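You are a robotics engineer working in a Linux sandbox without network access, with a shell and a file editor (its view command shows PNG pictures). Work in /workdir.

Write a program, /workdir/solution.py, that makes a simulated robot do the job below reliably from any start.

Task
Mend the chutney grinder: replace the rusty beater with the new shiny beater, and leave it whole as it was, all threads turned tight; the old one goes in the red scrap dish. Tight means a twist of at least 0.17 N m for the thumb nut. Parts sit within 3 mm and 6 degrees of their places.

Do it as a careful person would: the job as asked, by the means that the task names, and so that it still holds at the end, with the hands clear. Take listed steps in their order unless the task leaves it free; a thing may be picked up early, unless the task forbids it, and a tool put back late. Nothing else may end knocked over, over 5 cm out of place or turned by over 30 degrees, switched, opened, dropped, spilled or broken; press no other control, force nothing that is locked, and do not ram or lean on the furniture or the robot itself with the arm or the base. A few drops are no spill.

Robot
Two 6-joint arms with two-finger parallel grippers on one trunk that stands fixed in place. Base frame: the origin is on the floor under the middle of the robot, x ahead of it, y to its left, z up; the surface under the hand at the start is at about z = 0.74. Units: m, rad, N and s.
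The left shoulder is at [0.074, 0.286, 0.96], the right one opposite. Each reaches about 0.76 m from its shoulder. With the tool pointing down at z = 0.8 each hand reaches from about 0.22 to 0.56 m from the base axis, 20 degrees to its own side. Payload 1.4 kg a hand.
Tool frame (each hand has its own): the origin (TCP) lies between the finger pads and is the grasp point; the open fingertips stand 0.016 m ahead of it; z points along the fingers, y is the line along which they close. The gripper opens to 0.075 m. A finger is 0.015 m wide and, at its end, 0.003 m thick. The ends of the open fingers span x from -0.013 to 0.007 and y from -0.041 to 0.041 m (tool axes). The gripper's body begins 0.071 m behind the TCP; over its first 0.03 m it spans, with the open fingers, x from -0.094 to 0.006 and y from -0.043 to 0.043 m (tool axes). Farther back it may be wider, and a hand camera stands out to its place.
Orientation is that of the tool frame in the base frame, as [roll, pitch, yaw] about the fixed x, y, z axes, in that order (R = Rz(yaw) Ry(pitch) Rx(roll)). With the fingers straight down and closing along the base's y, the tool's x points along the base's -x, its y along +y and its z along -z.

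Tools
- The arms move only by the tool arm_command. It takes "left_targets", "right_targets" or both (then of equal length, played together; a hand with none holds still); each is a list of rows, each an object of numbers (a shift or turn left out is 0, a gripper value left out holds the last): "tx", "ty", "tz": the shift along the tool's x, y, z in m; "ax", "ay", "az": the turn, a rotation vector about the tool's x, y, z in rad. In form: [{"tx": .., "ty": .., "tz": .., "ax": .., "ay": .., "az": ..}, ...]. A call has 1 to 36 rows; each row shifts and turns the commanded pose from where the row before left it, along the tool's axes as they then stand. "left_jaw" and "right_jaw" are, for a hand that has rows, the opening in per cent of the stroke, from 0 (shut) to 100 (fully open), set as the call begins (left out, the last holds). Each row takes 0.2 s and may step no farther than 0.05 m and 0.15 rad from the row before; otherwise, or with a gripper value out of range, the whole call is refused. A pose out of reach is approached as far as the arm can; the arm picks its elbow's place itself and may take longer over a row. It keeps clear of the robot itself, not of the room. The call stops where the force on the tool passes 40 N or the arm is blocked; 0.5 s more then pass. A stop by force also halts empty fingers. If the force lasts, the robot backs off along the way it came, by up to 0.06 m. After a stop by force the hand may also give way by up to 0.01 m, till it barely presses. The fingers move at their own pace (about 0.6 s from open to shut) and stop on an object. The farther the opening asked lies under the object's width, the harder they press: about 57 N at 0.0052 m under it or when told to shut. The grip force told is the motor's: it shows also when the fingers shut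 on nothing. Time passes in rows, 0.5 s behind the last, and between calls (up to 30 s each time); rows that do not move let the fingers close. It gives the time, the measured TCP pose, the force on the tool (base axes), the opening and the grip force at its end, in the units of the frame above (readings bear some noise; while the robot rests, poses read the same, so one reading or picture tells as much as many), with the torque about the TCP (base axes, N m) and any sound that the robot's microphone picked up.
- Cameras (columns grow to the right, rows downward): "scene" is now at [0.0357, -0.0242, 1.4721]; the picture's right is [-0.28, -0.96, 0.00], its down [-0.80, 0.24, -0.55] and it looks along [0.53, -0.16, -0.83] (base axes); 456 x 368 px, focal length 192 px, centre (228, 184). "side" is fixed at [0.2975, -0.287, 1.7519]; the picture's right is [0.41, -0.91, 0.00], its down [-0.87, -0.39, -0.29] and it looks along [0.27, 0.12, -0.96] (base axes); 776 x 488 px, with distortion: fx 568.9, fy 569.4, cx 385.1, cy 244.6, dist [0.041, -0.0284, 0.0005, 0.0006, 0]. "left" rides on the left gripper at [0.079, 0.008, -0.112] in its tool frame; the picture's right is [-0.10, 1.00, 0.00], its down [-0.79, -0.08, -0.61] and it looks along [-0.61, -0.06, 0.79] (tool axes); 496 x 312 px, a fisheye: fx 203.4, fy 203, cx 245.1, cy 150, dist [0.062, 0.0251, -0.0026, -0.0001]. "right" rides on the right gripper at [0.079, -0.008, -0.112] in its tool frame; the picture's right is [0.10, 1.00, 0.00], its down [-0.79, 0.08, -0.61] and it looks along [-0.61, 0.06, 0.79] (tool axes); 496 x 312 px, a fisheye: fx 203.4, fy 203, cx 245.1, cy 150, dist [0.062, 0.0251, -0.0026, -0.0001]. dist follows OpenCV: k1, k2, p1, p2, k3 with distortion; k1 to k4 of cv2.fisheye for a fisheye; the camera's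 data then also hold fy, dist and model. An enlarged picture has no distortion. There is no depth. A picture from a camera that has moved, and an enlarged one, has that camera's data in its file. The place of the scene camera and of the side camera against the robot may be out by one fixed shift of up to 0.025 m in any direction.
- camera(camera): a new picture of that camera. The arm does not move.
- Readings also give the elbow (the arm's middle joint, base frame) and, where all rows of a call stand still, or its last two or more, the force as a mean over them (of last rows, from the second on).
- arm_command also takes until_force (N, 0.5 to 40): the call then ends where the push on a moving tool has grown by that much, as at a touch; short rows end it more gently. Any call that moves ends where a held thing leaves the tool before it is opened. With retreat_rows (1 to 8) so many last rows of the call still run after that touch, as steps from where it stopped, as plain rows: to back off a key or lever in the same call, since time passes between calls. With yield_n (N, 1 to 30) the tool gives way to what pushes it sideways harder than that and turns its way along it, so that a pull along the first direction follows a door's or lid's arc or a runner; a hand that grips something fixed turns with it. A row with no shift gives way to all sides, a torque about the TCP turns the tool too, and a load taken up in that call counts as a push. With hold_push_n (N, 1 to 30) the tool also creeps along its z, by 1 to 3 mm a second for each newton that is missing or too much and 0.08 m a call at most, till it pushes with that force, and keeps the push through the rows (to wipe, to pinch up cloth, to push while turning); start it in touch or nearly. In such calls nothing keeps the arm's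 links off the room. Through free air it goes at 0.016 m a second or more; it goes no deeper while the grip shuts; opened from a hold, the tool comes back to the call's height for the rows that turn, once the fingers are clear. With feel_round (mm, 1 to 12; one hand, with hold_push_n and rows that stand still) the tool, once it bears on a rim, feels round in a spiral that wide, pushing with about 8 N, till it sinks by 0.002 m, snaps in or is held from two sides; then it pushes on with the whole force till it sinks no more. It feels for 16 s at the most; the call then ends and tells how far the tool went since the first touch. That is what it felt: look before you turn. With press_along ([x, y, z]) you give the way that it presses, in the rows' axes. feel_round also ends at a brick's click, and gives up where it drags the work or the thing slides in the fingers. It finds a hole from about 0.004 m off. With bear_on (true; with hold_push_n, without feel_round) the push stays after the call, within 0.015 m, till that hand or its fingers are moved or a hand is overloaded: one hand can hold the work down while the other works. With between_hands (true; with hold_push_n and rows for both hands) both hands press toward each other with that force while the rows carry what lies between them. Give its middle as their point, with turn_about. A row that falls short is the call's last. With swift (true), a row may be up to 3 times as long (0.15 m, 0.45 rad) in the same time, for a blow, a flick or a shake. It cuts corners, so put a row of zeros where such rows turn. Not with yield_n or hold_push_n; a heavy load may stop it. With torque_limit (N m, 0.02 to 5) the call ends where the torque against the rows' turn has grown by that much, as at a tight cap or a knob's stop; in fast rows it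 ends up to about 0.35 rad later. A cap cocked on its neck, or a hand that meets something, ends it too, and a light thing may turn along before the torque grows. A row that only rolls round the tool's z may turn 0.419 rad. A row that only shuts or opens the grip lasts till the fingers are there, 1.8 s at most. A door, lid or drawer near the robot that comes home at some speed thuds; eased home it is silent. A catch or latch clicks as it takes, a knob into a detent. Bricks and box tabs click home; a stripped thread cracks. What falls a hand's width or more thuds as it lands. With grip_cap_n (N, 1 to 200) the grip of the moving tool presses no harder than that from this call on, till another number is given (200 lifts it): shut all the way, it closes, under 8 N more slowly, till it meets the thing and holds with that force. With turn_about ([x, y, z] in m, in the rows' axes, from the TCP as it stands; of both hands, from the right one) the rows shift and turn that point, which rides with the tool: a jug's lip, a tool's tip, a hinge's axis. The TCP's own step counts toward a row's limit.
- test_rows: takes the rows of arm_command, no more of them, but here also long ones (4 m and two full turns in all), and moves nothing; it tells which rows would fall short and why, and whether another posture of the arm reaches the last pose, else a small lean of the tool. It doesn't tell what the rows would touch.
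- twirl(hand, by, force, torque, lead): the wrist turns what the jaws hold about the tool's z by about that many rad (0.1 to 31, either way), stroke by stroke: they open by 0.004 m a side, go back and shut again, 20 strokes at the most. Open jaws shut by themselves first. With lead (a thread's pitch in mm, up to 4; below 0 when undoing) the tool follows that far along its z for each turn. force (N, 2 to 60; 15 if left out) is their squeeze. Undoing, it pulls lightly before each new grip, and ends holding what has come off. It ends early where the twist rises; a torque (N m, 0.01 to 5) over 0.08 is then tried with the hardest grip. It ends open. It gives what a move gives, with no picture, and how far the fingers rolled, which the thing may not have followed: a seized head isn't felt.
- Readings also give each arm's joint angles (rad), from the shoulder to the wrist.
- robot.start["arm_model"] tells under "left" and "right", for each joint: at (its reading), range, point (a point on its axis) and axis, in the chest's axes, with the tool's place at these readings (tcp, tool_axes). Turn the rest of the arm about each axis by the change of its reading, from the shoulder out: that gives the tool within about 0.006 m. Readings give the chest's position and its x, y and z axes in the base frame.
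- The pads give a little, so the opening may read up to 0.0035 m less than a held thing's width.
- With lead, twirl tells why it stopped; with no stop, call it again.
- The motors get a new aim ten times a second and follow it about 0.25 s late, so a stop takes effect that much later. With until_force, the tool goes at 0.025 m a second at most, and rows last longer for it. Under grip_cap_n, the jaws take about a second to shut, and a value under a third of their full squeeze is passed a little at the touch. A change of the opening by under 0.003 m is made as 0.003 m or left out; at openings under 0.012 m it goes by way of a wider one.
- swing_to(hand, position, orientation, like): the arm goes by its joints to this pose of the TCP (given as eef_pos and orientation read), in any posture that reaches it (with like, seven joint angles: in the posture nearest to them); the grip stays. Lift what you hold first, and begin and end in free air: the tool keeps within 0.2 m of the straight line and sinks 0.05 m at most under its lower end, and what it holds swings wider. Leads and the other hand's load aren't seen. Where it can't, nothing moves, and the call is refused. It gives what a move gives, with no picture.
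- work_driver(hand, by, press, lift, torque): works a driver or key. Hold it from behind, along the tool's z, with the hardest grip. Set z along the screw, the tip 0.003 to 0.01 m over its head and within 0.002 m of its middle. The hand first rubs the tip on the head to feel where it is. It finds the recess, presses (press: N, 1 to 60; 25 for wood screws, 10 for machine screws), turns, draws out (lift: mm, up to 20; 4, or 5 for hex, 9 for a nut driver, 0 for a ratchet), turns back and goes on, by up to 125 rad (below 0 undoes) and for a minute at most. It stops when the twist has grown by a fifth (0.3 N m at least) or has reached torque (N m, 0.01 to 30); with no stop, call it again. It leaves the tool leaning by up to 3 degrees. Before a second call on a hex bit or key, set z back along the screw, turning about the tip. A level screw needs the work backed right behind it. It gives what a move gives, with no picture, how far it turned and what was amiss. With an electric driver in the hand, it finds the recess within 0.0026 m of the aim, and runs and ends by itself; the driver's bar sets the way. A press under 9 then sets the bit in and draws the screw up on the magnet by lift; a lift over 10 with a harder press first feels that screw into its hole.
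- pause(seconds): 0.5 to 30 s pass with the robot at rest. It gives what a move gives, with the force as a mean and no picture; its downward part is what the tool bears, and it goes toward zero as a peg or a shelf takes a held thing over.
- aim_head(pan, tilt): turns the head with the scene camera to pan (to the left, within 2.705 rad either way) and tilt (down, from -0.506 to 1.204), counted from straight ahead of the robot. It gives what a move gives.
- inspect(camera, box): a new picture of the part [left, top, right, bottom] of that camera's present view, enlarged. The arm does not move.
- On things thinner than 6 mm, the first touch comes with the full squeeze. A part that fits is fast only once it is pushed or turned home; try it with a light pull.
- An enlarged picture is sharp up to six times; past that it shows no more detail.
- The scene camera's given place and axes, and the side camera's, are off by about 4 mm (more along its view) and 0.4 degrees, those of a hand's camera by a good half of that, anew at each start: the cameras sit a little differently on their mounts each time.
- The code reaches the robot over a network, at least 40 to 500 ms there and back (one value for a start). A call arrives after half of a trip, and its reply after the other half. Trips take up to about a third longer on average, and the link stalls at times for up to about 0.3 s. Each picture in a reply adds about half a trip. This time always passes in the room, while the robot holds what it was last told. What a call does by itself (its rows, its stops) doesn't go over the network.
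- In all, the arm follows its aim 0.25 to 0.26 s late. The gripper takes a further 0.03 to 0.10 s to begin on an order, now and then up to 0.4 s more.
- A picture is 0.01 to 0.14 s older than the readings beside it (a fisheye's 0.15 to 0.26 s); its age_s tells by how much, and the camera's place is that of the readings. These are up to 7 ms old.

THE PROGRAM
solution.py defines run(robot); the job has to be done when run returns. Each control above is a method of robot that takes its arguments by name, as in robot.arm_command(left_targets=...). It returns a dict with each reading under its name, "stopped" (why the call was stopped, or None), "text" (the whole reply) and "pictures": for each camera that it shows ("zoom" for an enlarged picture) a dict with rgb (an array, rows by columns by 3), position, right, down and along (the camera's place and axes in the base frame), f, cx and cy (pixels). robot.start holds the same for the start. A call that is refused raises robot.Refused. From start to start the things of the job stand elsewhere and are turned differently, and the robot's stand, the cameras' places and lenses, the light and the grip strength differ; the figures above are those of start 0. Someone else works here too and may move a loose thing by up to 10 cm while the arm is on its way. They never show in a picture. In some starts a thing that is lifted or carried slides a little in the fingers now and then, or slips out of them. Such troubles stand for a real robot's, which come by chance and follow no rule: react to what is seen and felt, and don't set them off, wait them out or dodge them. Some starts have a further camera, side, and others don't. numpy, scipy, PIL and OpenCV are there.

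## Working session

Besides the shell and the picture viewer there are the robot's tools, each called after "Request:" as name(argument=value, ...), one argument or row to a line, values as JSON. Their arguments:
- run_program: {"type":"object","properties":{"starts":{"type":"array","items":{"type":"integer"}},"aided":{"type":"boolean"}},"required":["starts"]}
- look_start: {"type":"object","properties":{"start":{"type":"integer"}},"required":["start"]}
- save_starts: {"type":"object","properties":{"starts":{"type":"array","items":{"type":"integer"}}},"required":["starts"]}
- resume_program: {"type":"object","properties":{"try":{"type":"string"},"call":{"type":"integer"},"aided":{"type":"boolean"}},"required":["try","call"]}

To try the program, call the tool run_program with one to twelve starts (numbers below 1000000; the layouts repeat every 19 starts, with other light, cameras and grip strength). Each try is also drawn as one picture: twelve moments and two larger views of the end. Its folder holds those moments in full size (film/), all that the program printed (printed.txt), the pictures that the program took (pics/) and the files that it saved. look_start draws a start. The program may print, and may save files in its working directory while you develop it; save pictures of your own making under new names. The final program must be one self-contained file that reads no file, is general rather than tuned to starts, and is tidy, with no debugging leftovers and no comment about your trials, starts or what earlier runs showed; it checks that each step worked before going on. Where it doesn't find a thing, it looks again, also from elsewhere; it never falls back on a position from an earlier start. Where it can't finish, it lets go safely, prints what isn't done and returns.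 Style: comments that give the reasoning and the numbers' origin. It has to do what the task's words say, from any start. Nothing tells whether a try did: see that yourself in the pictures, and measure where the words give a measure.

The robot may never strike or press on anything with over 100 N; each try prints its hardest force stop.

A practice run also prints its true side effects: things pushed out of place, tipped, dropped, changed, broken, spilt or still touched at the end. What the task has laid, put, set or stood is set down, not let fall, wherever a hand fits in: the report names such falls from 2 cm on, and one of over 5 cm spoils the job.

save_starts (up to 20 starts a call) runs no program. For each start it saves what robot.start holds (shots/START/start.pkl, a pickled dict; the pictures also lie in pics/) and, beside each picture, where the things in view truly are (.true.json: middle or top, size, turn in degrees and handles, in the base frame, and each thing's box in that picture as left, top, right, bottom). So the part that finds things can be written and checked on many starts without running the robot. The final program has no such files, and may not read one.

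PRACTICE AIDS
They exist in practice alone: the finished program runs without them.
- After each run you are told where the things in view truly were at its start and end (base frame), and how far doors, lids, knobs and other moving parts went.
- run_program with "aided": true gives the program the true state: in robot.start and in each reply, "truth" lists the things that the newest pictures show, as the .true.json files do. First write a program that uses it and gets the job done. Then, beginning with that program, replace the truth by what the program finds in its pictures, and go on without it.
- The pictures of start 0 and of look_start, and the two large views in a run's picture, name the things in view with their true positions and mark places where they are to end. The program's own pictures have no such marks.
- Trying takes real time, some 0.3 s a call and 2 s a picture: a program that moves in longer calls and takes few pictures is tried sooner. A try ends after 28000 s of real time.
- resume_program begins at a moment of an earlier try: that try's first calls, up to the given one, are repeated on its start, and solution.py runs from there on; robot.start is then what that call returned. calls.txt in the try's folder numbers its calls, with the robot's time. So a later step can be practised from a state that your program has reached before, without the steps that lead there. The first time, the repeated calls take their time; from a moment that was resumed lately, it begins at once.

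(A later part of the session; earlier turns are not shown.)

View /tmp/a.png

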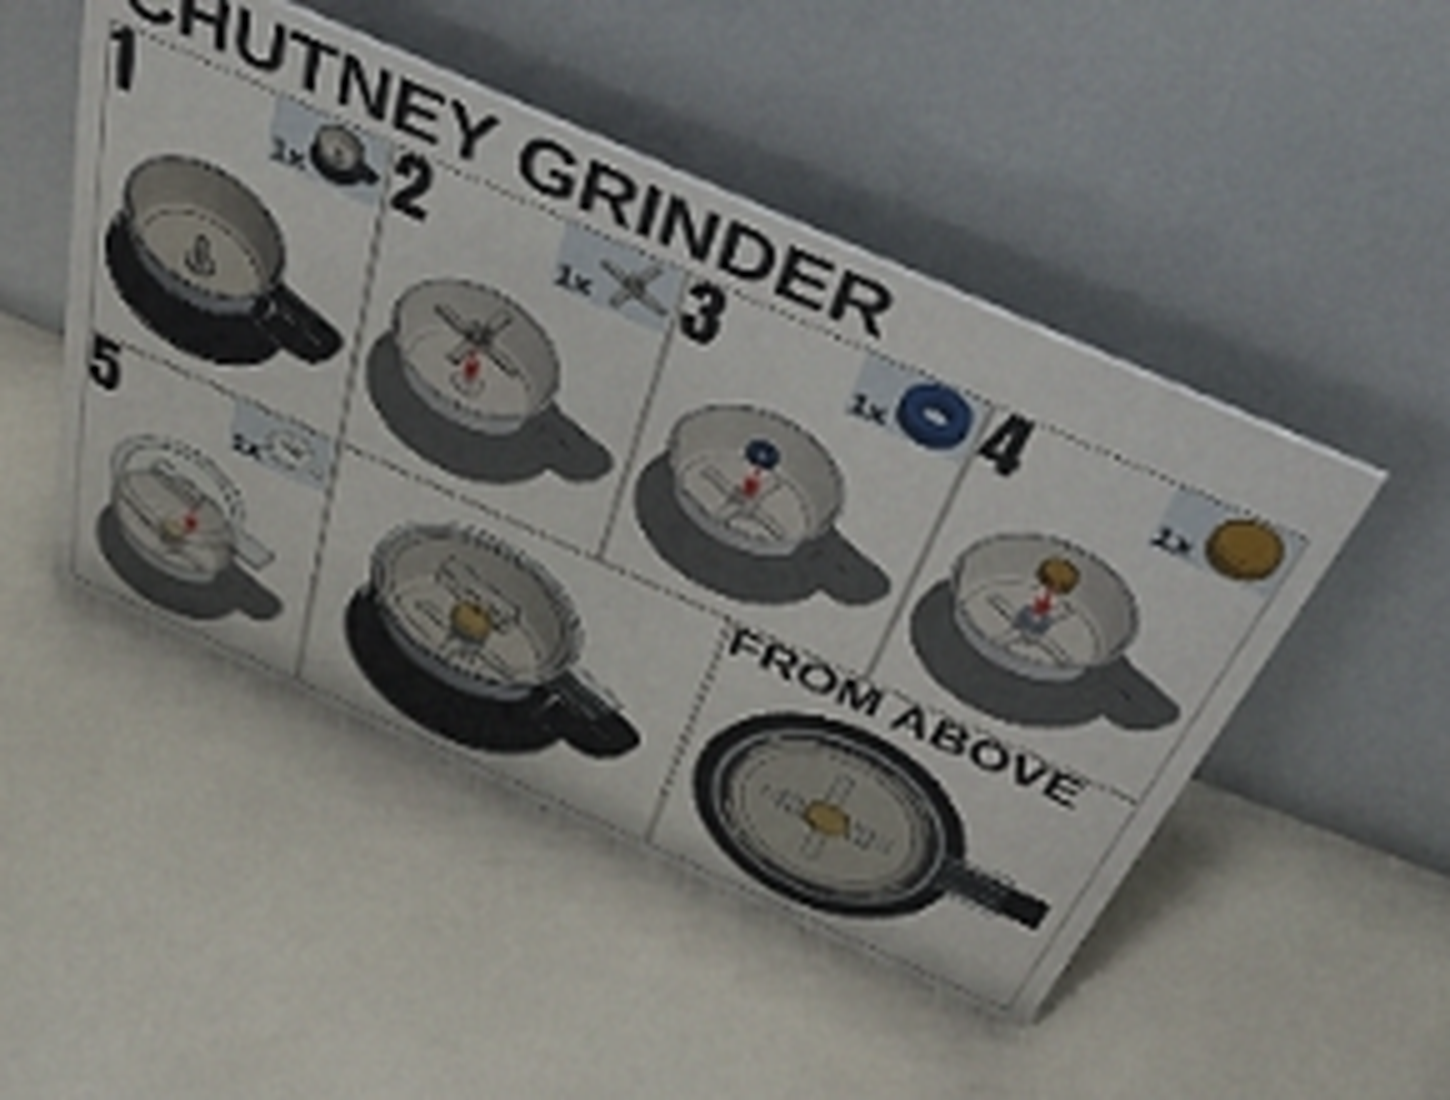

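View /tmp/b.png

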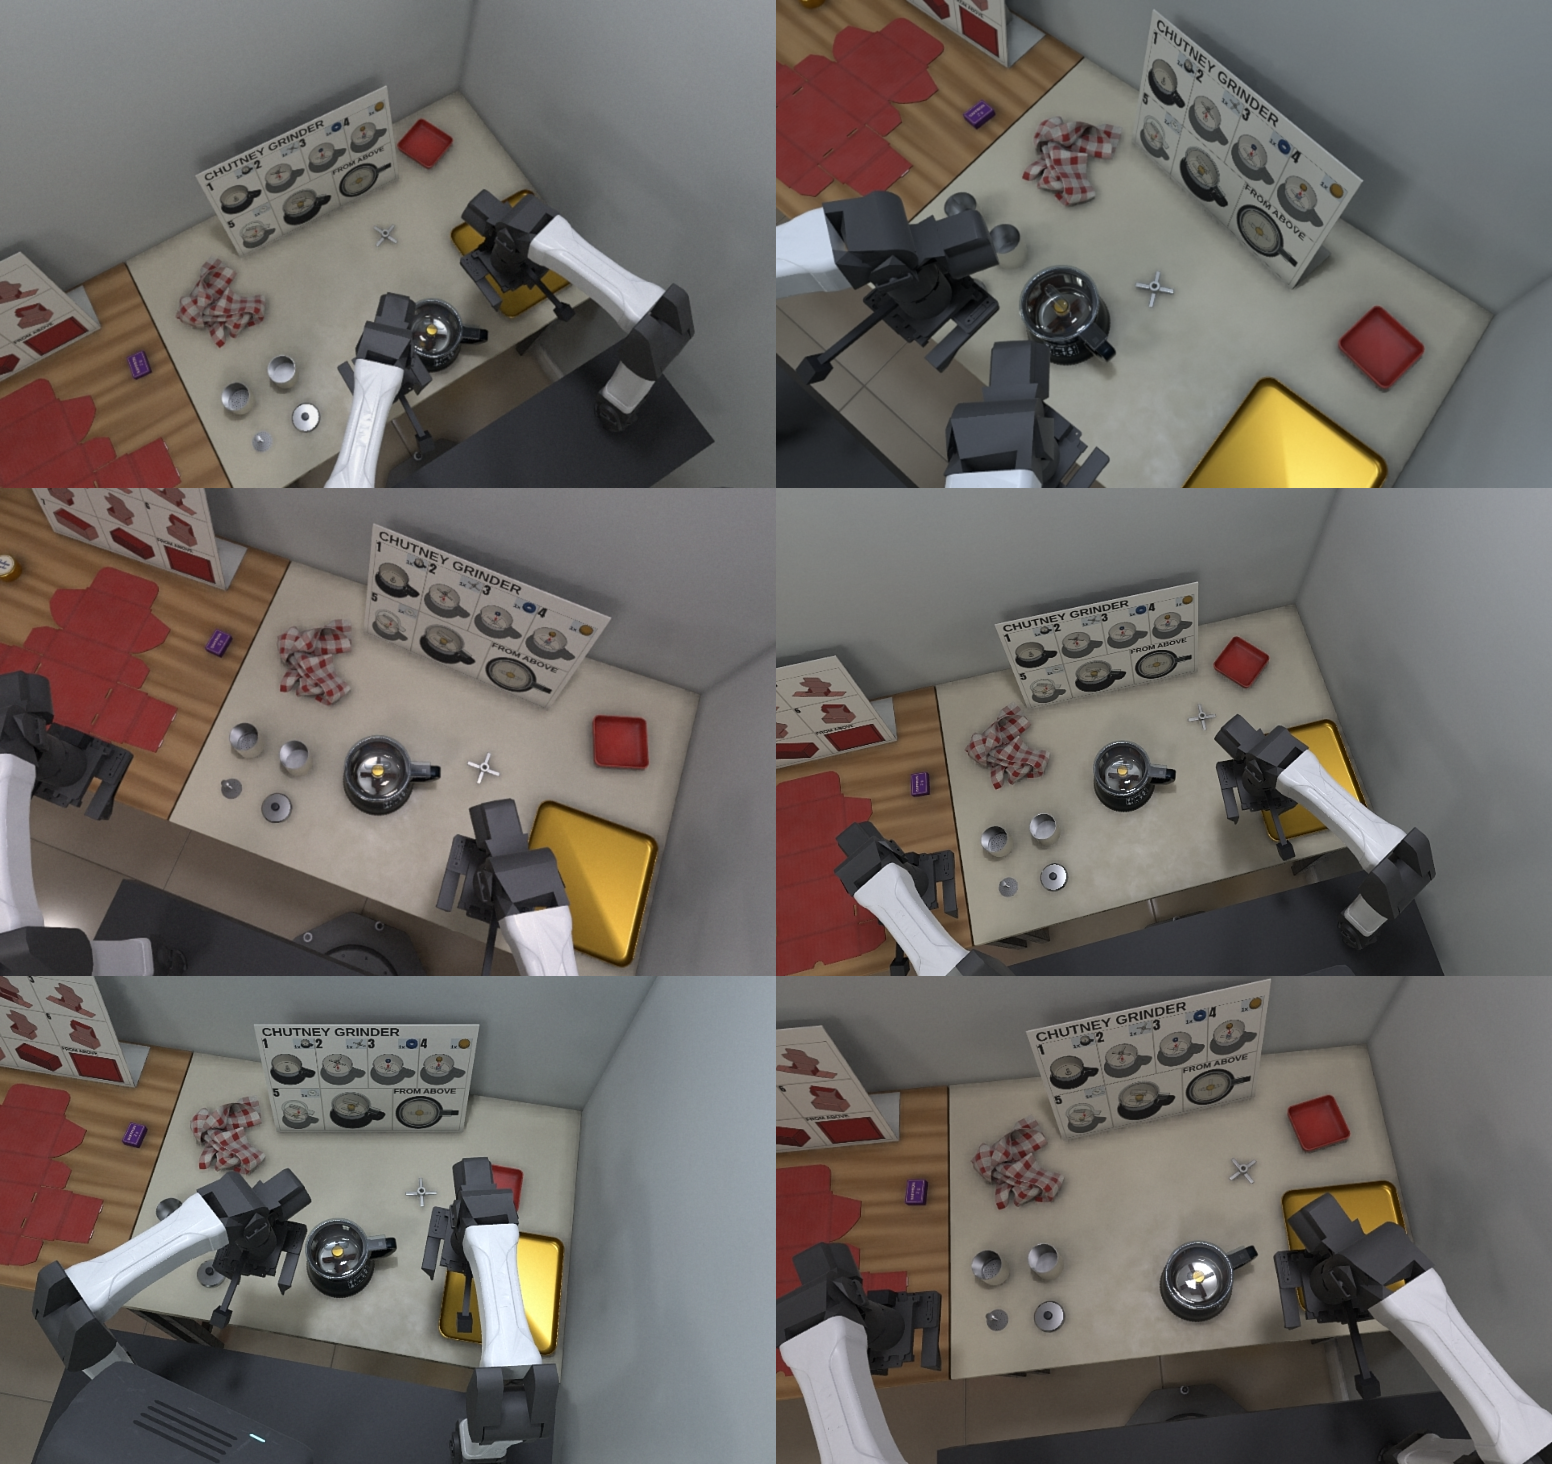

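```bash
cd /workdir; cat > tab.py <<'E'
import json,glob,pickle
others=set()
for s in range(19):
    T={}
    for f in glob.glob(f'shots/{s}/pics/*.true.json'):
        for t in json.load(open(f))['things']: T[t['name']]=t
    d=pickle.load(open(f'shots/{s}/start.pkl','rb'))
    g=lambda n: (T[n].get('centre',T[n].get('top')),T[n].get('yaw')) if n in T else None
    print(s,'side' in d['pictures'],'L',d['left_eef_pos'][:2],'R',d['right_eef_pos'][:2],'nut',g('thumb nut'),'new',g('shiny beater'),'dish',g('scrap dish'),'tray',g('brass tray')[0][:2], 'rusty', g('rusty beater')[1], 'pot', g('filter pot') and g('filter pot')[0][:2])
    for n in T:
        if n not in others: others.add(n); print('      ',T[n])
E
python3 tab.py
```

```text
0 True L [0.2674, 0.0571] R [0.3116, -0.2855] nut ([0.423, -0.076, 0.827], -46.0) new ([0.64, -0.272, 0.749], -55.0) dish ([0.666, -0.438, 0.744], 180.0) tray [0.448, -0.433] rusty -46.0 pot [0.473, 0.157]
       {'name': 'chutney jar', 'centre': [0.44, -0.092, 0.795], 'size': [0.186, 0.14, 0.111], 'yaw': -46.0, 'tilt': 0, 'foot_top_z': [0.74, 0.851], 'handles': [[0.497, -0.152, 0.817]], 'box': [155, 97, 228, 180]}
       {'name': 'shiny beater', 'centre': [0.64, -0.272, 0.749], 'size': [0.068, 0.068, 0.018], 'yaw': -55.0, 'tilt': 0, 'foot_top_z': [0.74, 0.758]}
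       {'name': 'sealing collar', 'centre': [0.423, -0.076, 0.813], 'size': [0.02, 0.019, 0.01], 'yaw': -46.0, 'tilt': 0, 'foot_top_z': [0.808, 0.818]}
       {'name': 'thumb nut', 'centre': [0.423, -0.076, 0.827], 'size': [0.024, 0.024, 0.018], 'yaw': -46.0, 'tilt': 0, 'foot_top_z': [0.818, 0.836]}
       {'name': 'chutney jar lid', 'centre': [0.435, -0.088, 0.864], 'size': [0.158, 0.124, 0.04], 'yaw': -46.0, 'tilt': 0, 'foot_top_z': [0.844, 0.884], 'handles': [[0.423, -0.076, 0.873]], 'box': [152, 133, 217, 179]}
       {'name': 'rusty beater', 'centre': [0.423, -0.076, 0.799], 'size': [0.068, 0.068, 0.018], 'yaw': -46.0, 'tilt': 0, 'foot_top_z': [0.79, 0.808]}
       {'name': 'scrap dish', 'top': [0.666, -0.438, 0.744], 'size': [0.093, 0.093], 'yaw': 180.0}
       {'name': 'filter lid', 'centre': [0.373, 0.162, 0.753], 'size': [0.062, 0.062, 0.026], 'yaw': -90.0, 'tilt': 0, 'foot_top_z': [0.74, 0.766], 'box': [290, 87, 320, 115]}
       {'name': 'brass tray', 'centre': [0.448, -0.433, 0.748], 'size': [0.235, 0.25, 0.016], 'yaw': -90.0, 'tilt': 0, 'foot_top_z': [0.74, 0.756], 'box': [32, 97, 129, 178]}
       {'name': 'filter pot', 'centre': [0.473, 0.157, 0.775], 'size': [0.056, 0.056, 0.07], 'yaw': -90.0, 'tilt': 0, 'foot_top_z': [0.74, 0.81], 'box': [287, 130, 300, 168]}
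       {'name': 'pressing disc', 'centre': [0.378, 0.262, 0.769], 'size': [0.041, 0.041, 0.059], 'yaw': -90.0, 'tilt': 0, 'foot_top_z': [0.74, 0.799], 'box': [339, 94, 363, 120]}
       {'name': 'pierced cup', 'centre': [0.473, 0.262, 0.773], 'size': [0.056, 0.056, 0.066], 'yaw': -90.0, 'tilt': 0, 'foot_top_z': [0.74, 0.806], 'box': [329, 130, 361, 166]}
1 True L [0.2689, 0.0535] R [0.3248, -0.2241] nut ([0.379, -0.097, 0.827], -127.0) new ([0.643, -0.143, 0.749], 112.0) dish ([0.798, -0.351, 0.744], -158.0) tray [0.448, -0.383] rusty -127.0 pot [0.473, 0.207]
2 True L [0.3074, 0.1304] R [0.2594, -0.0888] nut ([0.488, 0.091, 0.827], -97.0) new ([0.628, 0.016, 0.749], -153.0) dish ([0.772, -0.342, 0.744], -100.0) tray [0.498, -0.333] rusty -97.0 pot [0.523, 0.257]
3 True L [0.2556, 0.4647] R [0.3099, -0.127] nut ([0.495, 0.094, 0.827], -72.0) new ([0.59, -0.095, 0.749], -92.0) dish ([0.733, -0.332, 0.744], 17.0) tray [0.448, -0.333] rusty -72.0 pot [0.473, 0.257]
       {'name': 'red gift box right front ear', 'centre': [0.354, 0.655, 0.741], 'handles': [[0.358, 0.636, 0.741]], 'moves': 'turns', 'axis': [-1.0, 0.0, 0.0], 'pivot': [0.352, 0.68, 0.741], 'now': -0.0, 'shut_open': [90.0, 0.0], 'box': [319, 74, 347, 105]}
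       {'name': 'red gift box right inner wall', 'centre': [0.443, 0.568, 0.741], 'handles': [[0.443, 0.543, 0.741]], 'moves': 'turns', 'axis': [-1.0, 0.0, 0.0], 'pivot': [0.443, 0.602, 0.741], 'now': 0.0, 'shut_open': [90.0, 0.0], 'box': [280, 105, 310, 147]}
       {'name': 'red gift box right wall top', 'centre': [0.443, 0.605, 0.741], 'moves': 'turns', 'axis': [-1.0, 0.0, 0.0], 'pivot': [0.443, 0.609, 0.741], 'now': 0.0, 'shut_open': [90.0, 0.0], 'box': [308, 106, 313, 129]}
       {'name': 'red gift box right outer wall', 'centre': [0.443, 0.642, 0.741], 'moves': 'turns', 'axis': [-1.0, 0.0, 0.0], 'pivot': [0.443, 0.677, 0.741], 'now': -0.0, 'shut_open': [90.0, 0.0], 'box': [310, 102, 342, 143]}
       {'name': 'red gift box front wall', 'centre': [0.353, 0.765, 0.741], 'moves': 'turns', 'axis': [0.0, 1.0, 0.0], 'pivot': [0.387, 0.765, 0.741], 'now': 0.0, 'shut_open': [90.0, 0.0], 'box': [339, 65, 411, 109]}
4 True L [0.2616, 0.456] R [0.2956, -0.1547] nut ([0.494, 0.064, 0.827], -110.0) new ([0.602, -0.151, 0.749], 86.0) dish ([0.714, -0.282, 0.744], 40.0) tray [0.398, -0.333] rusty -110.0 pot [0.423, 0.257]
       {'name': 'red gift box right back ear', 'centre': [0.482, 0.655, 0.741], 'handles': [[0.478, 0.636, 0.741]], 'moves': 'turns', 'axis': [-1.0, 0.0, 0.0], 'pivot': [0.484, 0.68, 0.741], 'now': 0.0, 'shut_open': [90.0, 0.0], 'box': [337, 139, 361, 161]}
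5 True L [0.2577, 0.0948] R [0.32, -0.2287] nut ([0.388, 0.003, 0.827], -72.0) new ([0.578, -0.137, 0.749], -78.0) dish ([0.612, -0.295, 0.744], -92.0) tray [0.398, -0.333] rusty -72.0 pot [0.423, 0.257]
       {'name': 'red scrap dish', 'centre': [0.612, -0.295, 0.751], 'size': [0.105, 0.105, 0.022], 'yaw': -92.0, 'tilt': 0, 'foot_top_z': [0.74, 0.762], 'box': [118, 188, 135, 202]}
6 True L [0.2837, 0.4238] R [0.2834, -0.1758] nut ([0.402, -0.025, 0.827], -72.0) new ([0.629, -0.151, 0.749], -149.0) dish ([0.712, -0.321, 0.744], 12.0) tray [0.448, -0.333] rusty -72.0 pot [0.473, 0.257]
7 True L [0.2672, 0.4501] R [0.3081, -0.1322] nut ([0.433, 0.072, 0.827], -81.0) new ([0.624, -0.203, 0.749], 135.0) dish ([0.683, -0.388, 0.744], -86.0) tray [0.398, -0.333] rusty -81.0 pot [0.423, 0.257]
8 True L [0.2591, 0.0848] R [0.312, -0.2419] nut ([0.374, -0.015, 0.827], -83.0) new ([0.583, -0.154, 0.749], -32.0) dish ([0.643, -0.34, 0.744], 139.0) tray [0.398, -0.333] rusty -83.0 pot [0.423, 0.257]
9 True L [0.284, 0.4267] R [0.2813, -0.1804] nut ([0.39, -0.018, 0.827], -22.0) new ([0.643, -0.168, 0.749], 109.0) dish ([0.746, -0.33, 0.744], -19.0) tray [0.448, -0.333] rusty -22.0 pot [0.473, 0.257]
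10 True L [0.3069, 0.1317] R [0.2887, -0.1678] nut ([0.425, 0.086, 0.827], -123.0) new ([0.646, -0.256, 0.749], -96.0) dish ([0.684, -0.372, 0.744], -79.0) tray [0.398, -0.333] rusty -123.0 pot [0.423, 0.257]
       {'name': 'napkin', 'centre': [0.632, 0.313, 0.758], 'corners': [[0.758, 0.276, 0.741], [0.664, 0.408, 0.741], [0.551, 0.354, 0.741], [0.603, 0.215, 0.75]], 'top_z': 0.807, 'own_corners': [[0.551, 0.354, 0.741], [0.606, 0.26, 0.741], [0.758, 0.276, 0.741], [0.608, 0.364, 0.747]], 'lies_open': 0.2, 'box': [292, 150, 347, 198]}
11 True L [0.3028, 0.1371] R [0.2982, -0.1521] nut ([0.492, 0.076, 0.827], -54.0) new ([0.732, -0.286, 0.749], 52.0) dish ([0.6, -0.393, 0.744], -96.0) tray [0.398, -0.333] rusty -54.0 pot [0.423, 0.257]
       {'name': 'leaflet', 'centre': [0.714, 0.01, 0.889], 'size': [0.42, 0.105, 0.298], 'yaw': -89.0, 'tilt': 0, 'foot_top_z': [0.74, 1.038], 'box': [119, 179, 294, 297]}
12 True L [0.3011, 0.1447] R [0.312, -0.1233] nut ([0.498, 0.106, 0.827], -113.0) new ([0.535, -0.14, 0.749], 9.0) dish ([0.713, -0.311, 0.744], -156.0) tray [0.398, -0.333] rusty -113.0 pot [0.423, 0.257]
13 True L [0.2792, 0.0324] R [0.2891, -0.1672] nut ([0.442, -0.035, 0.827], -107.0) new ([0.61, -0.157, 0.749], 132.0) dish ([0.648, -0.331, 0.744], -73.0) tray [0.398, -0.333] rusty -107.0 pot [0.423, 0.257]
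14 True L [0.263, 0.0733] R [0.3205, -0.2308] nut ([0.438, -0.016, 0.827], -71.0) new ([0.609, -0.167, 0.749], 109.0) dish ([0.716, -0.322, 0.744], -118.0) tray [0.398, -0.333] rusty -71.0 pot [0.423, 0.257]
15 True L [0.2621, 0.0804] R [0.2848, -0.1739] nut ([0.416, -0.005, 0.827], -116.0) new ([0.635, -0.156, 0.749], -130.0) dish ([0.634, -0.379, 0.744], -114.0) tray [0.398, -0.333] rusty -116.0 pot [0.423, 0.257]
16 True L [0.2903, 0.4148] R [0.2808, -0.181] nut ([0.448, -0.036, 0.827], -32.0) new ([0.591, -0.266, 0.749], 2.0) dish ([0.681, -0.388, 0.744], -97.0) tray [0.398, -0.333] rusty -32.0 pot [0.423, 0.257]
17 True L [0.2595, 0.0887] R [0.324, -0.2254] nut ([0.415, -0.02, 0.827], -78.0) new ([0.575, -0.145, 0.749], 70.0) dish ([0.608, -0.334, 0.744], -71.0) tray [0.398, -0.333] rusty -78.0 pot [0.423, 0.257]
18 True L [0.254, 0.4688] R [0.2619, -0.0818] nut ([0.513, 0.117, 0.827], -79.0) new ([0.757, -0.155, 0.749], -160.0) dish ([0.791, -0.342, 0.744], 41.0) tray [0.498, -0.333] rusty -79.0 pot [0.523, 0.257]
```

```bash
cd /workdir; mkdir -p dev
cat > solution.py <<'E'
import numpy as np, pickle, time, os
from scipy.spatial.transform import Rotation as Rot
from PIL import Image
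def pose(r,h):
    return np.array(r[h+'_eef_pos']), Rot.from_euler('xyz',r[h+'_orientation']).as_matrix()
def rows(p0,R0,p1,R1,step=0.03,turn=0.12):
    rv=Rot.from_matrix(R0.T@R1).as_rotvec()
    n=int(max(1,np.ceil(np.linalg.norm(p1-p0)/step),np.ceil(np.linalg.norm(rv)/turn)))
    out=[];R=R0
    for i in range(n):
        t=R.T@(p1-p0)/n
        out.append(dict(tx=t[0],ty=t[1],tz=t[2],ax=rv[0]/n,ay=rv[1]/n,az=rv[2]/n))
        R=R@Rot.from_rotvec(rv/n).as_matrix()
    return [{k:float(v) for k,v in r.items()} for r in out]
def down(yaw): return Rot.from_euler('xyz',[np.pi,0,np.pi+yaw]).as_matrix()
def run(robot):
    print(os.getcwd(), os.listdir('.'), [a for a in dir(robot) if not a.startswith('_')])
    r=robot.start
    T={t['name']:t for t in r['truth']}
    print(T.keys())
    log=[]
    p,R=pose(r,'right')
    j=np.array(T['thumb nut']['centre'])
    # left hand out of the way
    pl,Rl=pose(r,'left')
    t=time.time()
    r=robot.arm_command(left_targets=rows(pl,Rl,np.array([0.28,0.3,1.0]),down(0)))
    print(time.time()-t, r['text'], list(r.keys()), list(r['pictures']))
    for tgt,yaw in [((j[0]-0.02,j[1],0.96),0.5),((j[0],j[1],0.92),0.5),((j[0]+0.05,j[1]+0.03,0.92),0.5)]:
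        p1=np.array(tgt);R1=down(yaw)
        t=time.time()
        r=robot.arm_command(right_targets=rows(p,R,p1,R1)); p,R=p1,R1
        print(time.time()-t, tgt, r['text'], list(r['pictures']))
        t=time.time()
        c=robot.camera(camera='right'); print(time.time()-t,c['text'])
        t=time.time()
        z=robot.inspect(camera='right',box=[148,20,348,220]); print(time.time()-t,z['text'], {k:(v.shape if k=='rgb' else v) for k,v in z['pictures']['zoom'].items()})
        log.append((r,c,z))
    z=robot.inspect(camera='scene',box=[180,150,260,230]); print(z['text'], {k:(v.shape if k=='rgb' else v) for k,v in z['pictures']['zoom'].items()})
    print(robot.test_rows(right_targets=[dict(tx=-0.5)])['text'])
    print(robot.pause(seconds=1)['text'])
    pickle.dump(log,open('log.pkl','wb'))
E
```

```text
(no output)
```

Request:
run_program(
  starts=[0],
  aided=true,
)

```text
start 0: the program ran to its end; ended at 12 s after 13 calls; force stops 0; side effects: none; picture: runs/002_start0/film.png
truly, at the start (base frame, m): chutney jar middle [0.44, -0.092, 0.795], turned -46.0 degrees; shiny beater middle [0.64, -0.272, 0.749], turned -55.0 degrees; sealing collar middle [0.423, -0.076, 0.813], turned -46.0 degrees; thumb nut middle [0.423, -0.076, 0.827], turned -46.0 degrees; chutney jar lid middle [0.435, -0.088, 0.864], turned -46.0 degrees; rusty beater middle [0.423, -0.076, 0.799], turned -46.0 degrees; scrap dish top [0.666, -0.438, 0.744], turned 180.0 degrees; filter lid middle [0.373, 0.162, 0.753], turned -90.0 degrees; brass tray middle [0.448, -0.433, 0.748], turned -90.0 degrees; filter pot middle [0.473, 0.157, 0.775], turned -90.0 degrees; pressing disc middle [0.378, 0.262, 0.769], turned -90.0 degrees; pierced cup middle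 [0.473, 0.262, 0.773], turned -90.0 degrees
truly, at the end (base frame, m): chutney jar middle [0.44, -0.092, 0.795], turned -46.0 degrees; shiny beater middle [0.64, -0.272, 0.749], turned -55.0 degrees; sealing collar middle [0.423, -0.076, 0.813], turned -46.0 degrees; thumb nut middle [0.423, -0.076, 0.827], turned -46.0 degrees; chutney jar lid middle [0.435, -0.088, 0.864], turned -46.0 degrees; rusty beater middle [0.423, -0.076, 0.799], turned -46.0 degrees; scrap dish top [0.666, -0.438, 0.744], turned 180.0 degrees; pressing disc middle [0.378, 0.262, 0.769], turned -90.0 degrees; filter pot middle [0.473, 0.157, 0.775], turned -90.0 degrees; filter lid middle [0.373, 0.162, 0.753], turned -90.0 degrees; pierced cup middle [0.473, 0.262, 0.773], turned -90.0 degrees; red gift box right inner wall middle [0.443, 0.468, 0.741], turned to 0.0 degrees (shut 90.0, open 0.0); red gift box right wall top middle [0.443, 0.505, 0.741], turned to 0.0 degrees (shut 90.0, open 0.0); red gift box right front ear middle [0.354, 0.555, 0.741], turned to -0.0 degrees (shut 90.0, open 0.0); red gift box right outer wall middle [0.443, 0.542, 0.741], turned to -0.0 degrees (shut 90.0, open 0.0); napkin middle [0.682, 0.213, 0.758], its own corners [[0.601, 0.254, 0.741], [0.656, 0.16, 0.741], [0.808, 0.176, 0.741], [0.658, 0.264, 0.747]], 20% lying open
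truly, parts that move: red gift box right inner wall turns from 90 (shut) to 0 (open) degrees: 0 at the start, 0 to 0 on the way, 0 at the end; red gift box right wall top turns from 90 (shut) to 0 (open) degrees: 0 at the start, 0 to 0 on the way, 0 at the end; red gift box right front ear turns from 90 (shut) to 0 (open) degrees: -0 at the start, -0 to -0 on the way, -0 at the end; red gift box right outer wall turns from 90 (shut) to 0 (open) degrees: -0 at the start, -0 to -0 on the way, -0 at the end; red gift box right back ear turns from 90 (shut) to 0 (open) degrees: 0 at the start, 0 to 0 on the way, 0 at the end
rientation: [3.135, 0.0, -3.135]
left_ft_force: [-0.2, -0.8, -1.5]
left_torque: [0.02, -0.04, 0.02]
left_width: 0.075
left_grip_force: 0.1
left_joint angles: [0.0, -0.023, 0.0, 1.761, 1.403, 1.578, 0.007]
left_elbow: [0.074, 0.3, 1.2239]
right_eef_pos: [0.4367, -0.0674, 0.9216]
right_orientation: [3.142, 0.007, -2.644]
right_ft_force: [-1.1, -0.4, 1.7]
right_torque: [0.01, 0.06, -0.03]
right_width: 0.075
right_grip_force: 0.0
right_joint angles: [0.548, 0.977, 0.0, 0.618, 1.541, 1.571, 0.051]
right_elbow: [0.264, -0.1759, 1.1081]
right hand out of reach, approached as far as the arm can: row 1 (row 1: joint 4 at its end (1 is at the shoulder); short by 0.012 m and 0.0 rad)
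right joints allow a turn about the tool's z of: [2.094, -2.094]
chest position: [0.0001, 0.0001, 0.96]
chest axes: [[1.0, 0.0, 0.0], [0.0, 1.0, 0.0], [0.0, 0.0, 1.0]]
head pan, tilt: [-0.288, 0.983] []
0.6682062149047852 taken
0.8534071445465088 2.05 times; it has an f, cx and cy of its own {'position': array([ 0.3697, -0.1134,  1.032 ]), 'right': array([-0.5596,  0.8288,  0.0009]), 'down': array([0.6541, 0.4409, 0.6146]), 'along': array([ 0.509 ,  0.3445, -0.7888]), 'f': 417.9, 'cx': 239.5, 'cy': 330.0, 'age_s': 0.183, 'rgb': (496, 496, 3)}
4.60 times; it has an f, cx and cy of its own {'position': array([ 0.0357, -0.0242,  1.4721]), 'right': array([-0.2833, -0.959 ,  0.    ]), 'down': array([-0.7982,  0.2358, -0.5543]), 'along': array([ 0.5316, -0.157 , -0.8323]), 'f': 884.1, 'cx': 264.8, 'cy': 156.4, 'age_s': 0.032, 'rgb': (368, 456, 3)}
right hand would fall short: row 1 (row 1: joint 4 at its end (1 is at the shoulder); short by 0.499 m and 0.0 rad; no clear posture reaches the last pose from here)
t: 11.8
left_eef_pos: [0.2814, 0.3007, 1.0022]
left_orientation: [3.135, 0.0, -3.136]
left_ft_force: [-0.9, 0.0, -0.8]
left_mean force: [-0.63, -0.33, -0.95]
left_torque: [0.05, -0.02, 0.03]
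left_width: 0.075
left_grip_force: 0.0
left_joint angles: [0.0, -0.023, 0.0, 1.761, 1.403, 1.578, 0.007]
left_elbow: [0.074, 0.3, 1.2239]
right_eef_pos: [0.4365, -0.0677, 0.9204]
right_orientation: [-3.141, 0.003, -2.644]
right_ft_force: [-1.4, -1.3, 0.2]
right_mean force: [0.06, 0.18, 1.51]
right_torque: [0.0, 0.0, -0.02]
right_width: 0.075
right_grip_force: 0.1
right_joint angles: [0.548, 0.977, 0.0, 0.621, 1.539, 1.571, 0.051]
right_elbow: [0.264, -0.1759, 1.1081]
chest position: [0.0001, 0.0001, 0.96]
chest axes: [[1.0, 0.0, 0.0], [0.0, 1.0, 0.0], [0.0, 0.0, 1.0]]
head pan, tilt: [-0.288, 0.983]
```

```bash
cd /workdir; ls -R runs/002_start0 | head -60; cat runs/002_start0/calls.txt | cut -c1-200; grep -v -E '^(left_|chest|head)' runs/002_start0/printed.txt | cut -c1-700 | head -60
```

```text
runs/002_start0:
calls.txt
film
film.png
log.pkl
pics
printed.txt
solution.py

runs/002_start0/film:
00_0s.png
01_0s.png
02_5s.png
03_5s.png
04_5s.png
05_5s.png
06_12s.png
07_12s.png
08_12s.png
09_12s.png
10_12s.png
11_12s.png

runs/002_start0/pics:
000_left.json
000_left.png
000_right.json
000_right.png
000_scene.json
000_scene.png
000_side.json
000_side.png
003_right.json
003_right.png
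005_zoom.json
005_zoom.png
007_right.json
007_right.png
008_zoom.json
008_zoom.png
010_right.json
010_right.png
011_zoom.json
011_zoom.png
012_zoom.json
012_zoom.png
1 2.5 s arm_command
2 4.9 s arm_command
3 5.1 s camera
4 5.5 s inspect
5 6.8 s arm_command
6 7.1 s camera
7 7.5 s inspect
8 8.6 s arm_command
9 8.9 s camera
10 9.3 s inspect
11 9.7 s inspect
12 10.1 s test_rows
13 11.8 s pause
/workdir/runs/002_start0 ['.link', 'solution.py', 'printed.txt', 'pics'] ['Refused', 'start']
dict_keys(['chutney jar', 'shiny beater', 'sealing collar', 'thumb nut', 'chutney jar lid', 'rusty beater', 'scrap dish', 'filter lid', 'brass tray', 'filter pot', 'pressing disc', 'pierced cup'])
1.3410162925720215 t: 2.5
right_eef_pos: [0.3116, -0.2854, 1.0048]
right_orientation: [3.136, 0.0, -3.138]
right_ft_force: [0.1, 0.2, -0.6]
right_torque: [0.05, 0.01, -0.01]
right_width: 0.075
right_grip_force: 0.0
right_joint angles: [0.047, 0.094, 0.0, 1.628, 1.419, 1.566, 0.044]
right_elbow: [0.1051, -0.2978, 1.2229]
left joints allow a turn about the tool's z of: [2.094, -2.094]
1.5757677555084229 (np.float64(0.40299999999999997), np.float64(-0.076), 0.96) t: 4.9
right_eef_pos: [0.4014, -0.0779, 0.9607]
right_orientation: [3.138, 0.0, -2.648]
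right_ft_force: [-6.2, -3.4, -2.5]
right_torque: [0.02, 0.04, -0.01]
right_width: 0.075
right_grip_force: 0.1
right_joint angles: [0.567, 0.771, 0.0, 0.833, 1.538, 1.567, 0.075]
right_elbow: [0.232, -0.19, 1.1489]
right joints allow a turn about the tool's z of: [1.92, -2.094]
1.1375553607940674 taken
1.0280299186706543 2.05 times; it has an f, cx and cy of its own {'position': array([ 0.335 , -0.1232,  1.0726]), 'right': array([-0.5568,  0.8306,  0.0043]), 'down': array([0.6581, 0.438 , 0.6123]), 'along': array([ 0.5068,  0.3438, -0.7906]), 'f': 417.9, 'cx': 239.5, 'cy': 330.0, 'age_s': 0.174, 'rgb': (496, 496, 3)}
0.9369900226593018 (np.float64(0.423), np.float64(-0.076), 0.92) t: 6.8
right_eef_pos: [0.4209, -0.077, 0.923]
right_orientation: [3.138, 0.0, -2.649]
right_ft_force: [-0.5, 0.6, 1.2]
right_torque: [-0.03, 0.04, -0.01]
right_width: 0.075
right_grip_force: 0.1
right_joint angles: [0.546, 0.843, 0.0, 0.857, 1.44, 1.567, 0.054]
right_elbow: [0.246, -0.1869, 1.1351]
right joints allow a turn about the tool's z of: [2.094, -2.094]
0.7157971858978271 taken
0.7887380123138428 2.05 times; it has an f, cx and cy of its own {'position': array([ 0.3547, -0.1226,  1.0342]), 'right': array([-0.5557,  0.8314,  0.0045]), 'down': array([0.66  , 0.4379, 0.6105]), 'along': array([ 0.5056,  0.3421, -0.7921]), 'f': 417.9, 'cx': 239.5, 'cy': 330.0, 'age_s': 0.194, 'rgb': (496, 496, 3)}
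0.6509466171264648 (np.float64(0.473), np.float64(-0.046), 0.92) t: 8.6
right_eef_pos: [0.4367, -0.0674, 0.9216]
right_orientation: [3.142, 0.007, -2.644]
right_ft_force: [-1.1, -0.4, 1.7]
right_torque: [0.01, 0.06, -0.03]
right_width: 0.075
right_grip_force: 0.0
right_joint angles: [0.548, 0.977, 0.0, 0.618, 1.541, 1.571, 0.051]
right_elbow: [0.264, -0.1759, 1.1081]
right hand out of reach, approached as far as the arm can: row 1 (row 1: joint 4 at its end (1 is at the shoulder); short by 0.012 m and 0.0 rad)
right joints allow a turn about the tool's z of: [2.094, -2.094]
0.6682062149047852 taken
0.8534071445465088 2.05 times; it has an f, cx and cy of its own {'position': array([ 0.3697, -0.1134,  1.032 ]), 'right': array([-0.5596,  0.8288,  0.0009]), 'down': array([0.6541, 0.4409, 0.6146]), 'along': array([ 0.509 ,  0.3445, -0.7888]), 'f': 417.9, 'cx': 239.5, 'cy': 330.0, 'age_s': 0.183, 'rgb': (496, 496, 3)}
4.60 times; it has an f, cx and cy of its own {'position': array([ 0.0357, -0.0242,  1.4721]), 'right': array([-0.2833, -0.959 ,  0.    ]), 'down': array([-0.7982,  0.2358, -0.5543]), 'along': array([ 0.5316, -0.157 , -0.8323]), 'f': 884.1, 'cx': 264.8, 'cy': 156.4, 'age_s': 0.032, 'rgb': (368, 456, 3)}
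right hand would fall short: row 1 (row 1: joint 4 at its end (1 is at the shoulder); short by 0.499 m and 0.0 rad; no clear posture reaches the last pose from here)
t: 11.8
right_eef_pos: [0.4365, -0.0677, 0.9204]
right_orientation: [-3.141, 0.003, -2.644]
right_ft_force: [-1.4, -1.3, 0.2]
right_mean force: [0.06, 0.18, 1.51]
right_torque: [0.0, 0.0, -0.02]
right_width: 0.075
right_grip_force: 0.1
right_joint angles: [0.548, 0.977, 0.0, 0.621, 1.539, 1.571, 0.051]
```

```bash
cd /workdir; cat > dev/mont.py <<'E'
import sys
from PIL import Image, ImageDraw
def mont(files,out,cols=3,scale=1.0):
    ims=[Image.open(f).convert('RGB') for f in files]
    ims=[i.resize((int(i.width*scale),int(i.height*scale)),Image.LANCZOS) for i in ims]
    w=max(i.width for i in ims);h=max(i.height for i in ims)
    rows=(len(ims)+cols-1)//cols
    W=Image.new('RGB',(w*cols,h*rows))
    for k,(i,f) in enumerate(zip(ims,files)):
        W.paste(i,(w*(k%cols),h*(k//cols)))
        ImageDraw.Draw(W).text((w*(k%cols)+3,h*(k//cols)+3),'/'.join(f.split('/')[-3:]).replace('/pics','').replace('.png',''),fill=(0,255,0))
    W.save(out)
if __name__=='__main__':
    mont(sys.argv[3:],'/tmp/m.png',int(sys.argv[1]),float(sys.argv[2]))
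E
cd runs/002_start0/pics; python3 /workdir/dev/mont.py 3 1 003_right.png 007_right.png 012_zoom.png 005_zoom.png 008_zoom.png 011_zoom.png
```

```text
(no output)
```

View /tmp/m.png

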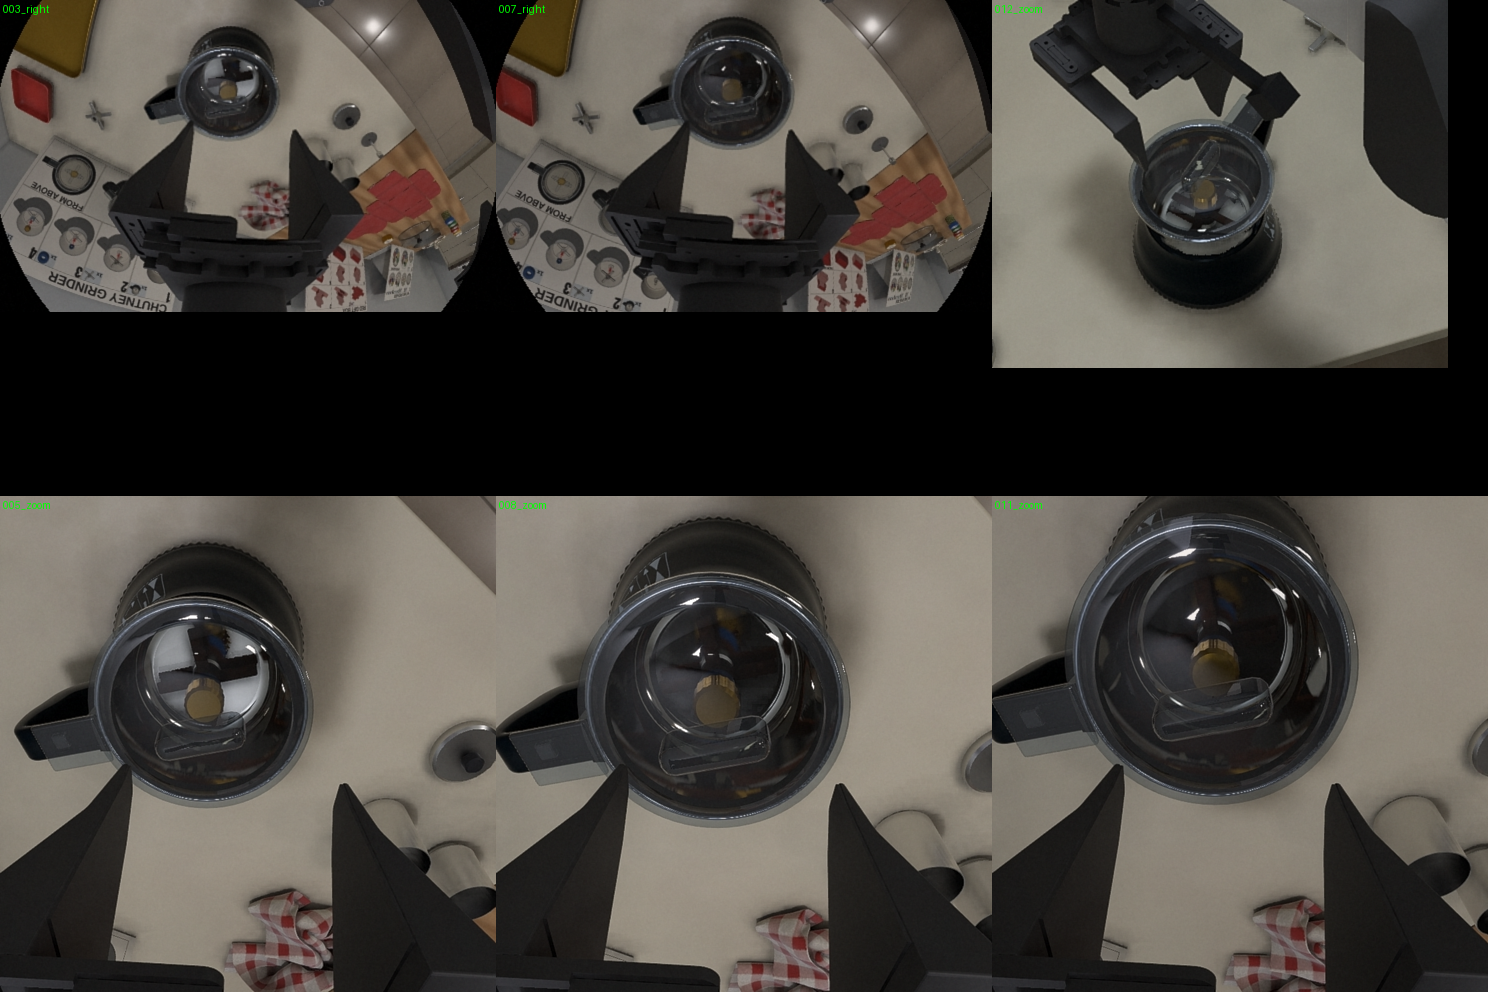

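```bash
cd /workdir; cat > dev/kin.py <<'E'
import numpy as np, pickle
from scipy.spatial.transform import Rotation as Rot
from scipy.optimize import least_squares
def rv(v): return Rot.from_rotvec(v).as_matrix()
class Kin:
    def __init__(s,start,h):
        m=start['arm_model'][h]
        s.at=np.array(m['at']);s.rng=np.array(m['range']);s.pt=np.array(m['point']);s.ax=np.array(m['axis'])
        s.tcp=np.array(m['tcp']);s.R=np.array(m['tool_axes']).T
        s.c=np.array(start['chest position'])
        s.j=[0,1,3,4,5,6]
    def fk(s,q):
        R=np.eye(3);t=np.zeros(3)
        for i in s.j:
            a=s.ax[i]/np.linalg.norm(s.ax[i])
            Ri=rv(a*(q[i]-s.at[i])); ti=s.pt[i]-Ri@s.pt[i]
            t=R@ti+t;R=R@Ri
        return R@s.tcp+t+s.c,R@s.R
if __name__=='__main__':
    d=pickle.load(open('shots/0/start.pkl','rb'))
    for h in('left','right'):
        k=Kin(d,h)
        q0=np.array([0,0,0,np.pi/2,np.pi/2,np.pi/2,0])
        p,R=k.fk(q0);print(p,R.round(4))
        R=np.eye(3);t=np.zeros(3)
        for i in k.j:
            a=k.ax[i]/np.linalg.norm(k.ax[i])
            print(i,(R@k.pt[i]+t).round(4),(R@a).round(4))
            Ri=rv(a*(q0[i]-k.at[i])); ti=k.pt[i]-Ri@k.pt[i]
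            t=R@ti+t;R=R@Ri
    log=pickle.load(open('runs/002_start0/log.pkl','rb'))
    for r,c,z in log:
        p,R=k.fk(np.array(r['right_joint angles']));print(p,r['right_eef_pos'],Rot.from_matrix(R).as_euler('xyz'),r['right_orientation'])
        print(r.keys(), c.keys())
E
python3 dev/kin.py
```

```text
[0.28114029 0.30005304 1.04364556] [[-1.e+00 -1.e-04 -0.e+00]
 [-1.e-04  1.e+00 -1.e-04]
 [-0.e+00 -1.e-04 -1.e+00]]
0 [ 0.06    0.3    -0.0409] [ 0.  0. -1.]
1 [0.08   0.2999 0.    ] [-1.e-04  1.e+00  0.e+00]
3 [0.08   0.2999 0.2639] [-1.e-04  1.e+00  0.e+00]
4 [0.325 0.3   0.324] [-1.e-04  1.e+00  0.e+00]
5 [0.3646 0.3001 0.25  ] [1.e+00 1.e-04 0.e+00]
6 [0.325  0.3    0.2147] [0.e+00 1.e-04 1.e+00]
[ 0.28113623 -0.29989473  1.04367689] [[-1.e+00  1.e-04  1.e-04]
 [ 1.e-04  1.e+00  0.e+00]
 [-1.e-04  0.e+00 -1.e+00]]
0 [ 0.06   -0.3    -0.0409] [0. 0. 1.]
1 [ 0.08   -0.2999  0.    ] [1.e-04 1.e+00 0.e+00]
3 [ 0.08  -0.3    0.264] [1.e-04 1.e+00 0.e+00]
4 [ 0.325  -0.2999  0.324 ] [1.e-04 1.e+00 0.e+00]
5 [ 0.3645 -0.3     0.25  ] [-1.e+00  1.e-04 -0.e+00]
6 [ 0.325  -0.3     0.2147] [ 1.e-04  0.e+00 -1.e+00]
[ 0.40120517 -0.07805743  0.96090007] [0.4014, -0.0779, 0.9607] [ 3.13781981e+00 -6.00549635e-04 -2.64970139e+00] [3.138, 0.0, -2.648]
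dict_keys(['stopped', 'text', 't', 'left_eef_pos', 'left_orientation', 'left_ft_force', 'left_torque', 'left_width', 'left_grip_force', 'left_joint angles', 'left_elbow', 'right_eef_pos', 'right_orientation', 'right_ft_force', 'right_torque', 'right_width', 'right_grip_force', 'right_joint angles', 'right_elbow', "right joints allow a turn about the tool's z of", 'chest position', 'chest axes', 'head pan, tilt', 'truth', 'pictures']) dict_keys(['stopped', 'text', 'taken', 'truth', 'pictures'])
[ 0.42113578 -0.077022    0.92318492] [0.4209, -0.077, 0.923] [ 3.13770015e+00  1.47590003e-03 -2.64970159e+00] [3.138, 0.0, -2.649]
dict_keys(['stopped', 'text', 't', 'left_eef_pos', 'left_orientation', 'left_ft_force', 'left_torque', 'left_width', 'left_grip_force', 'left_joint angles', 'left_elbow', 'right_eef_pos', 'right_orientation', 'right_ft_force', 'right_torque', 'right_width', 'right_grip_force', 'right_joint angles', 'right_elbow', "right joints allow a turn about the tool's z of", 'chest position', 'chest axes', 'head pan, tilt', 'truth', 'pictures']) dict_keys(['stopped', 'text', 'taken', 'truth', 'pictures'])
[ 0.43675866 -0.06742713  0.92121701] [0.4367, -0.0674, 0.9216] [ 3.14149527  0.0056865  -2.64470257] [3.142, 0.007, -2.644]
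dict_keys(['stopped', 'text', 't', 'left_eef_pos', 'left_orientation', 'left_ft_force', 'left_torque', 'left_width', 'left_grip_force', 'left_joint angles', 'left_elbow', 'right_eef_pos', 'right_orientation', 'right_ft_force', 'right_torque', 'right_width', 'right_grip_force', 'right_joint angles', 'right_elbow', 'right hand out of reach, approached as far as the arm can', "right joints allow a turn about the tool's z of", 'chest position', 'chest axes', 'head pan, tilt', 'truth', 'pictures']) dict_keys(['stopped', 'text', 'taken', 'truth', 'pictures'])
```

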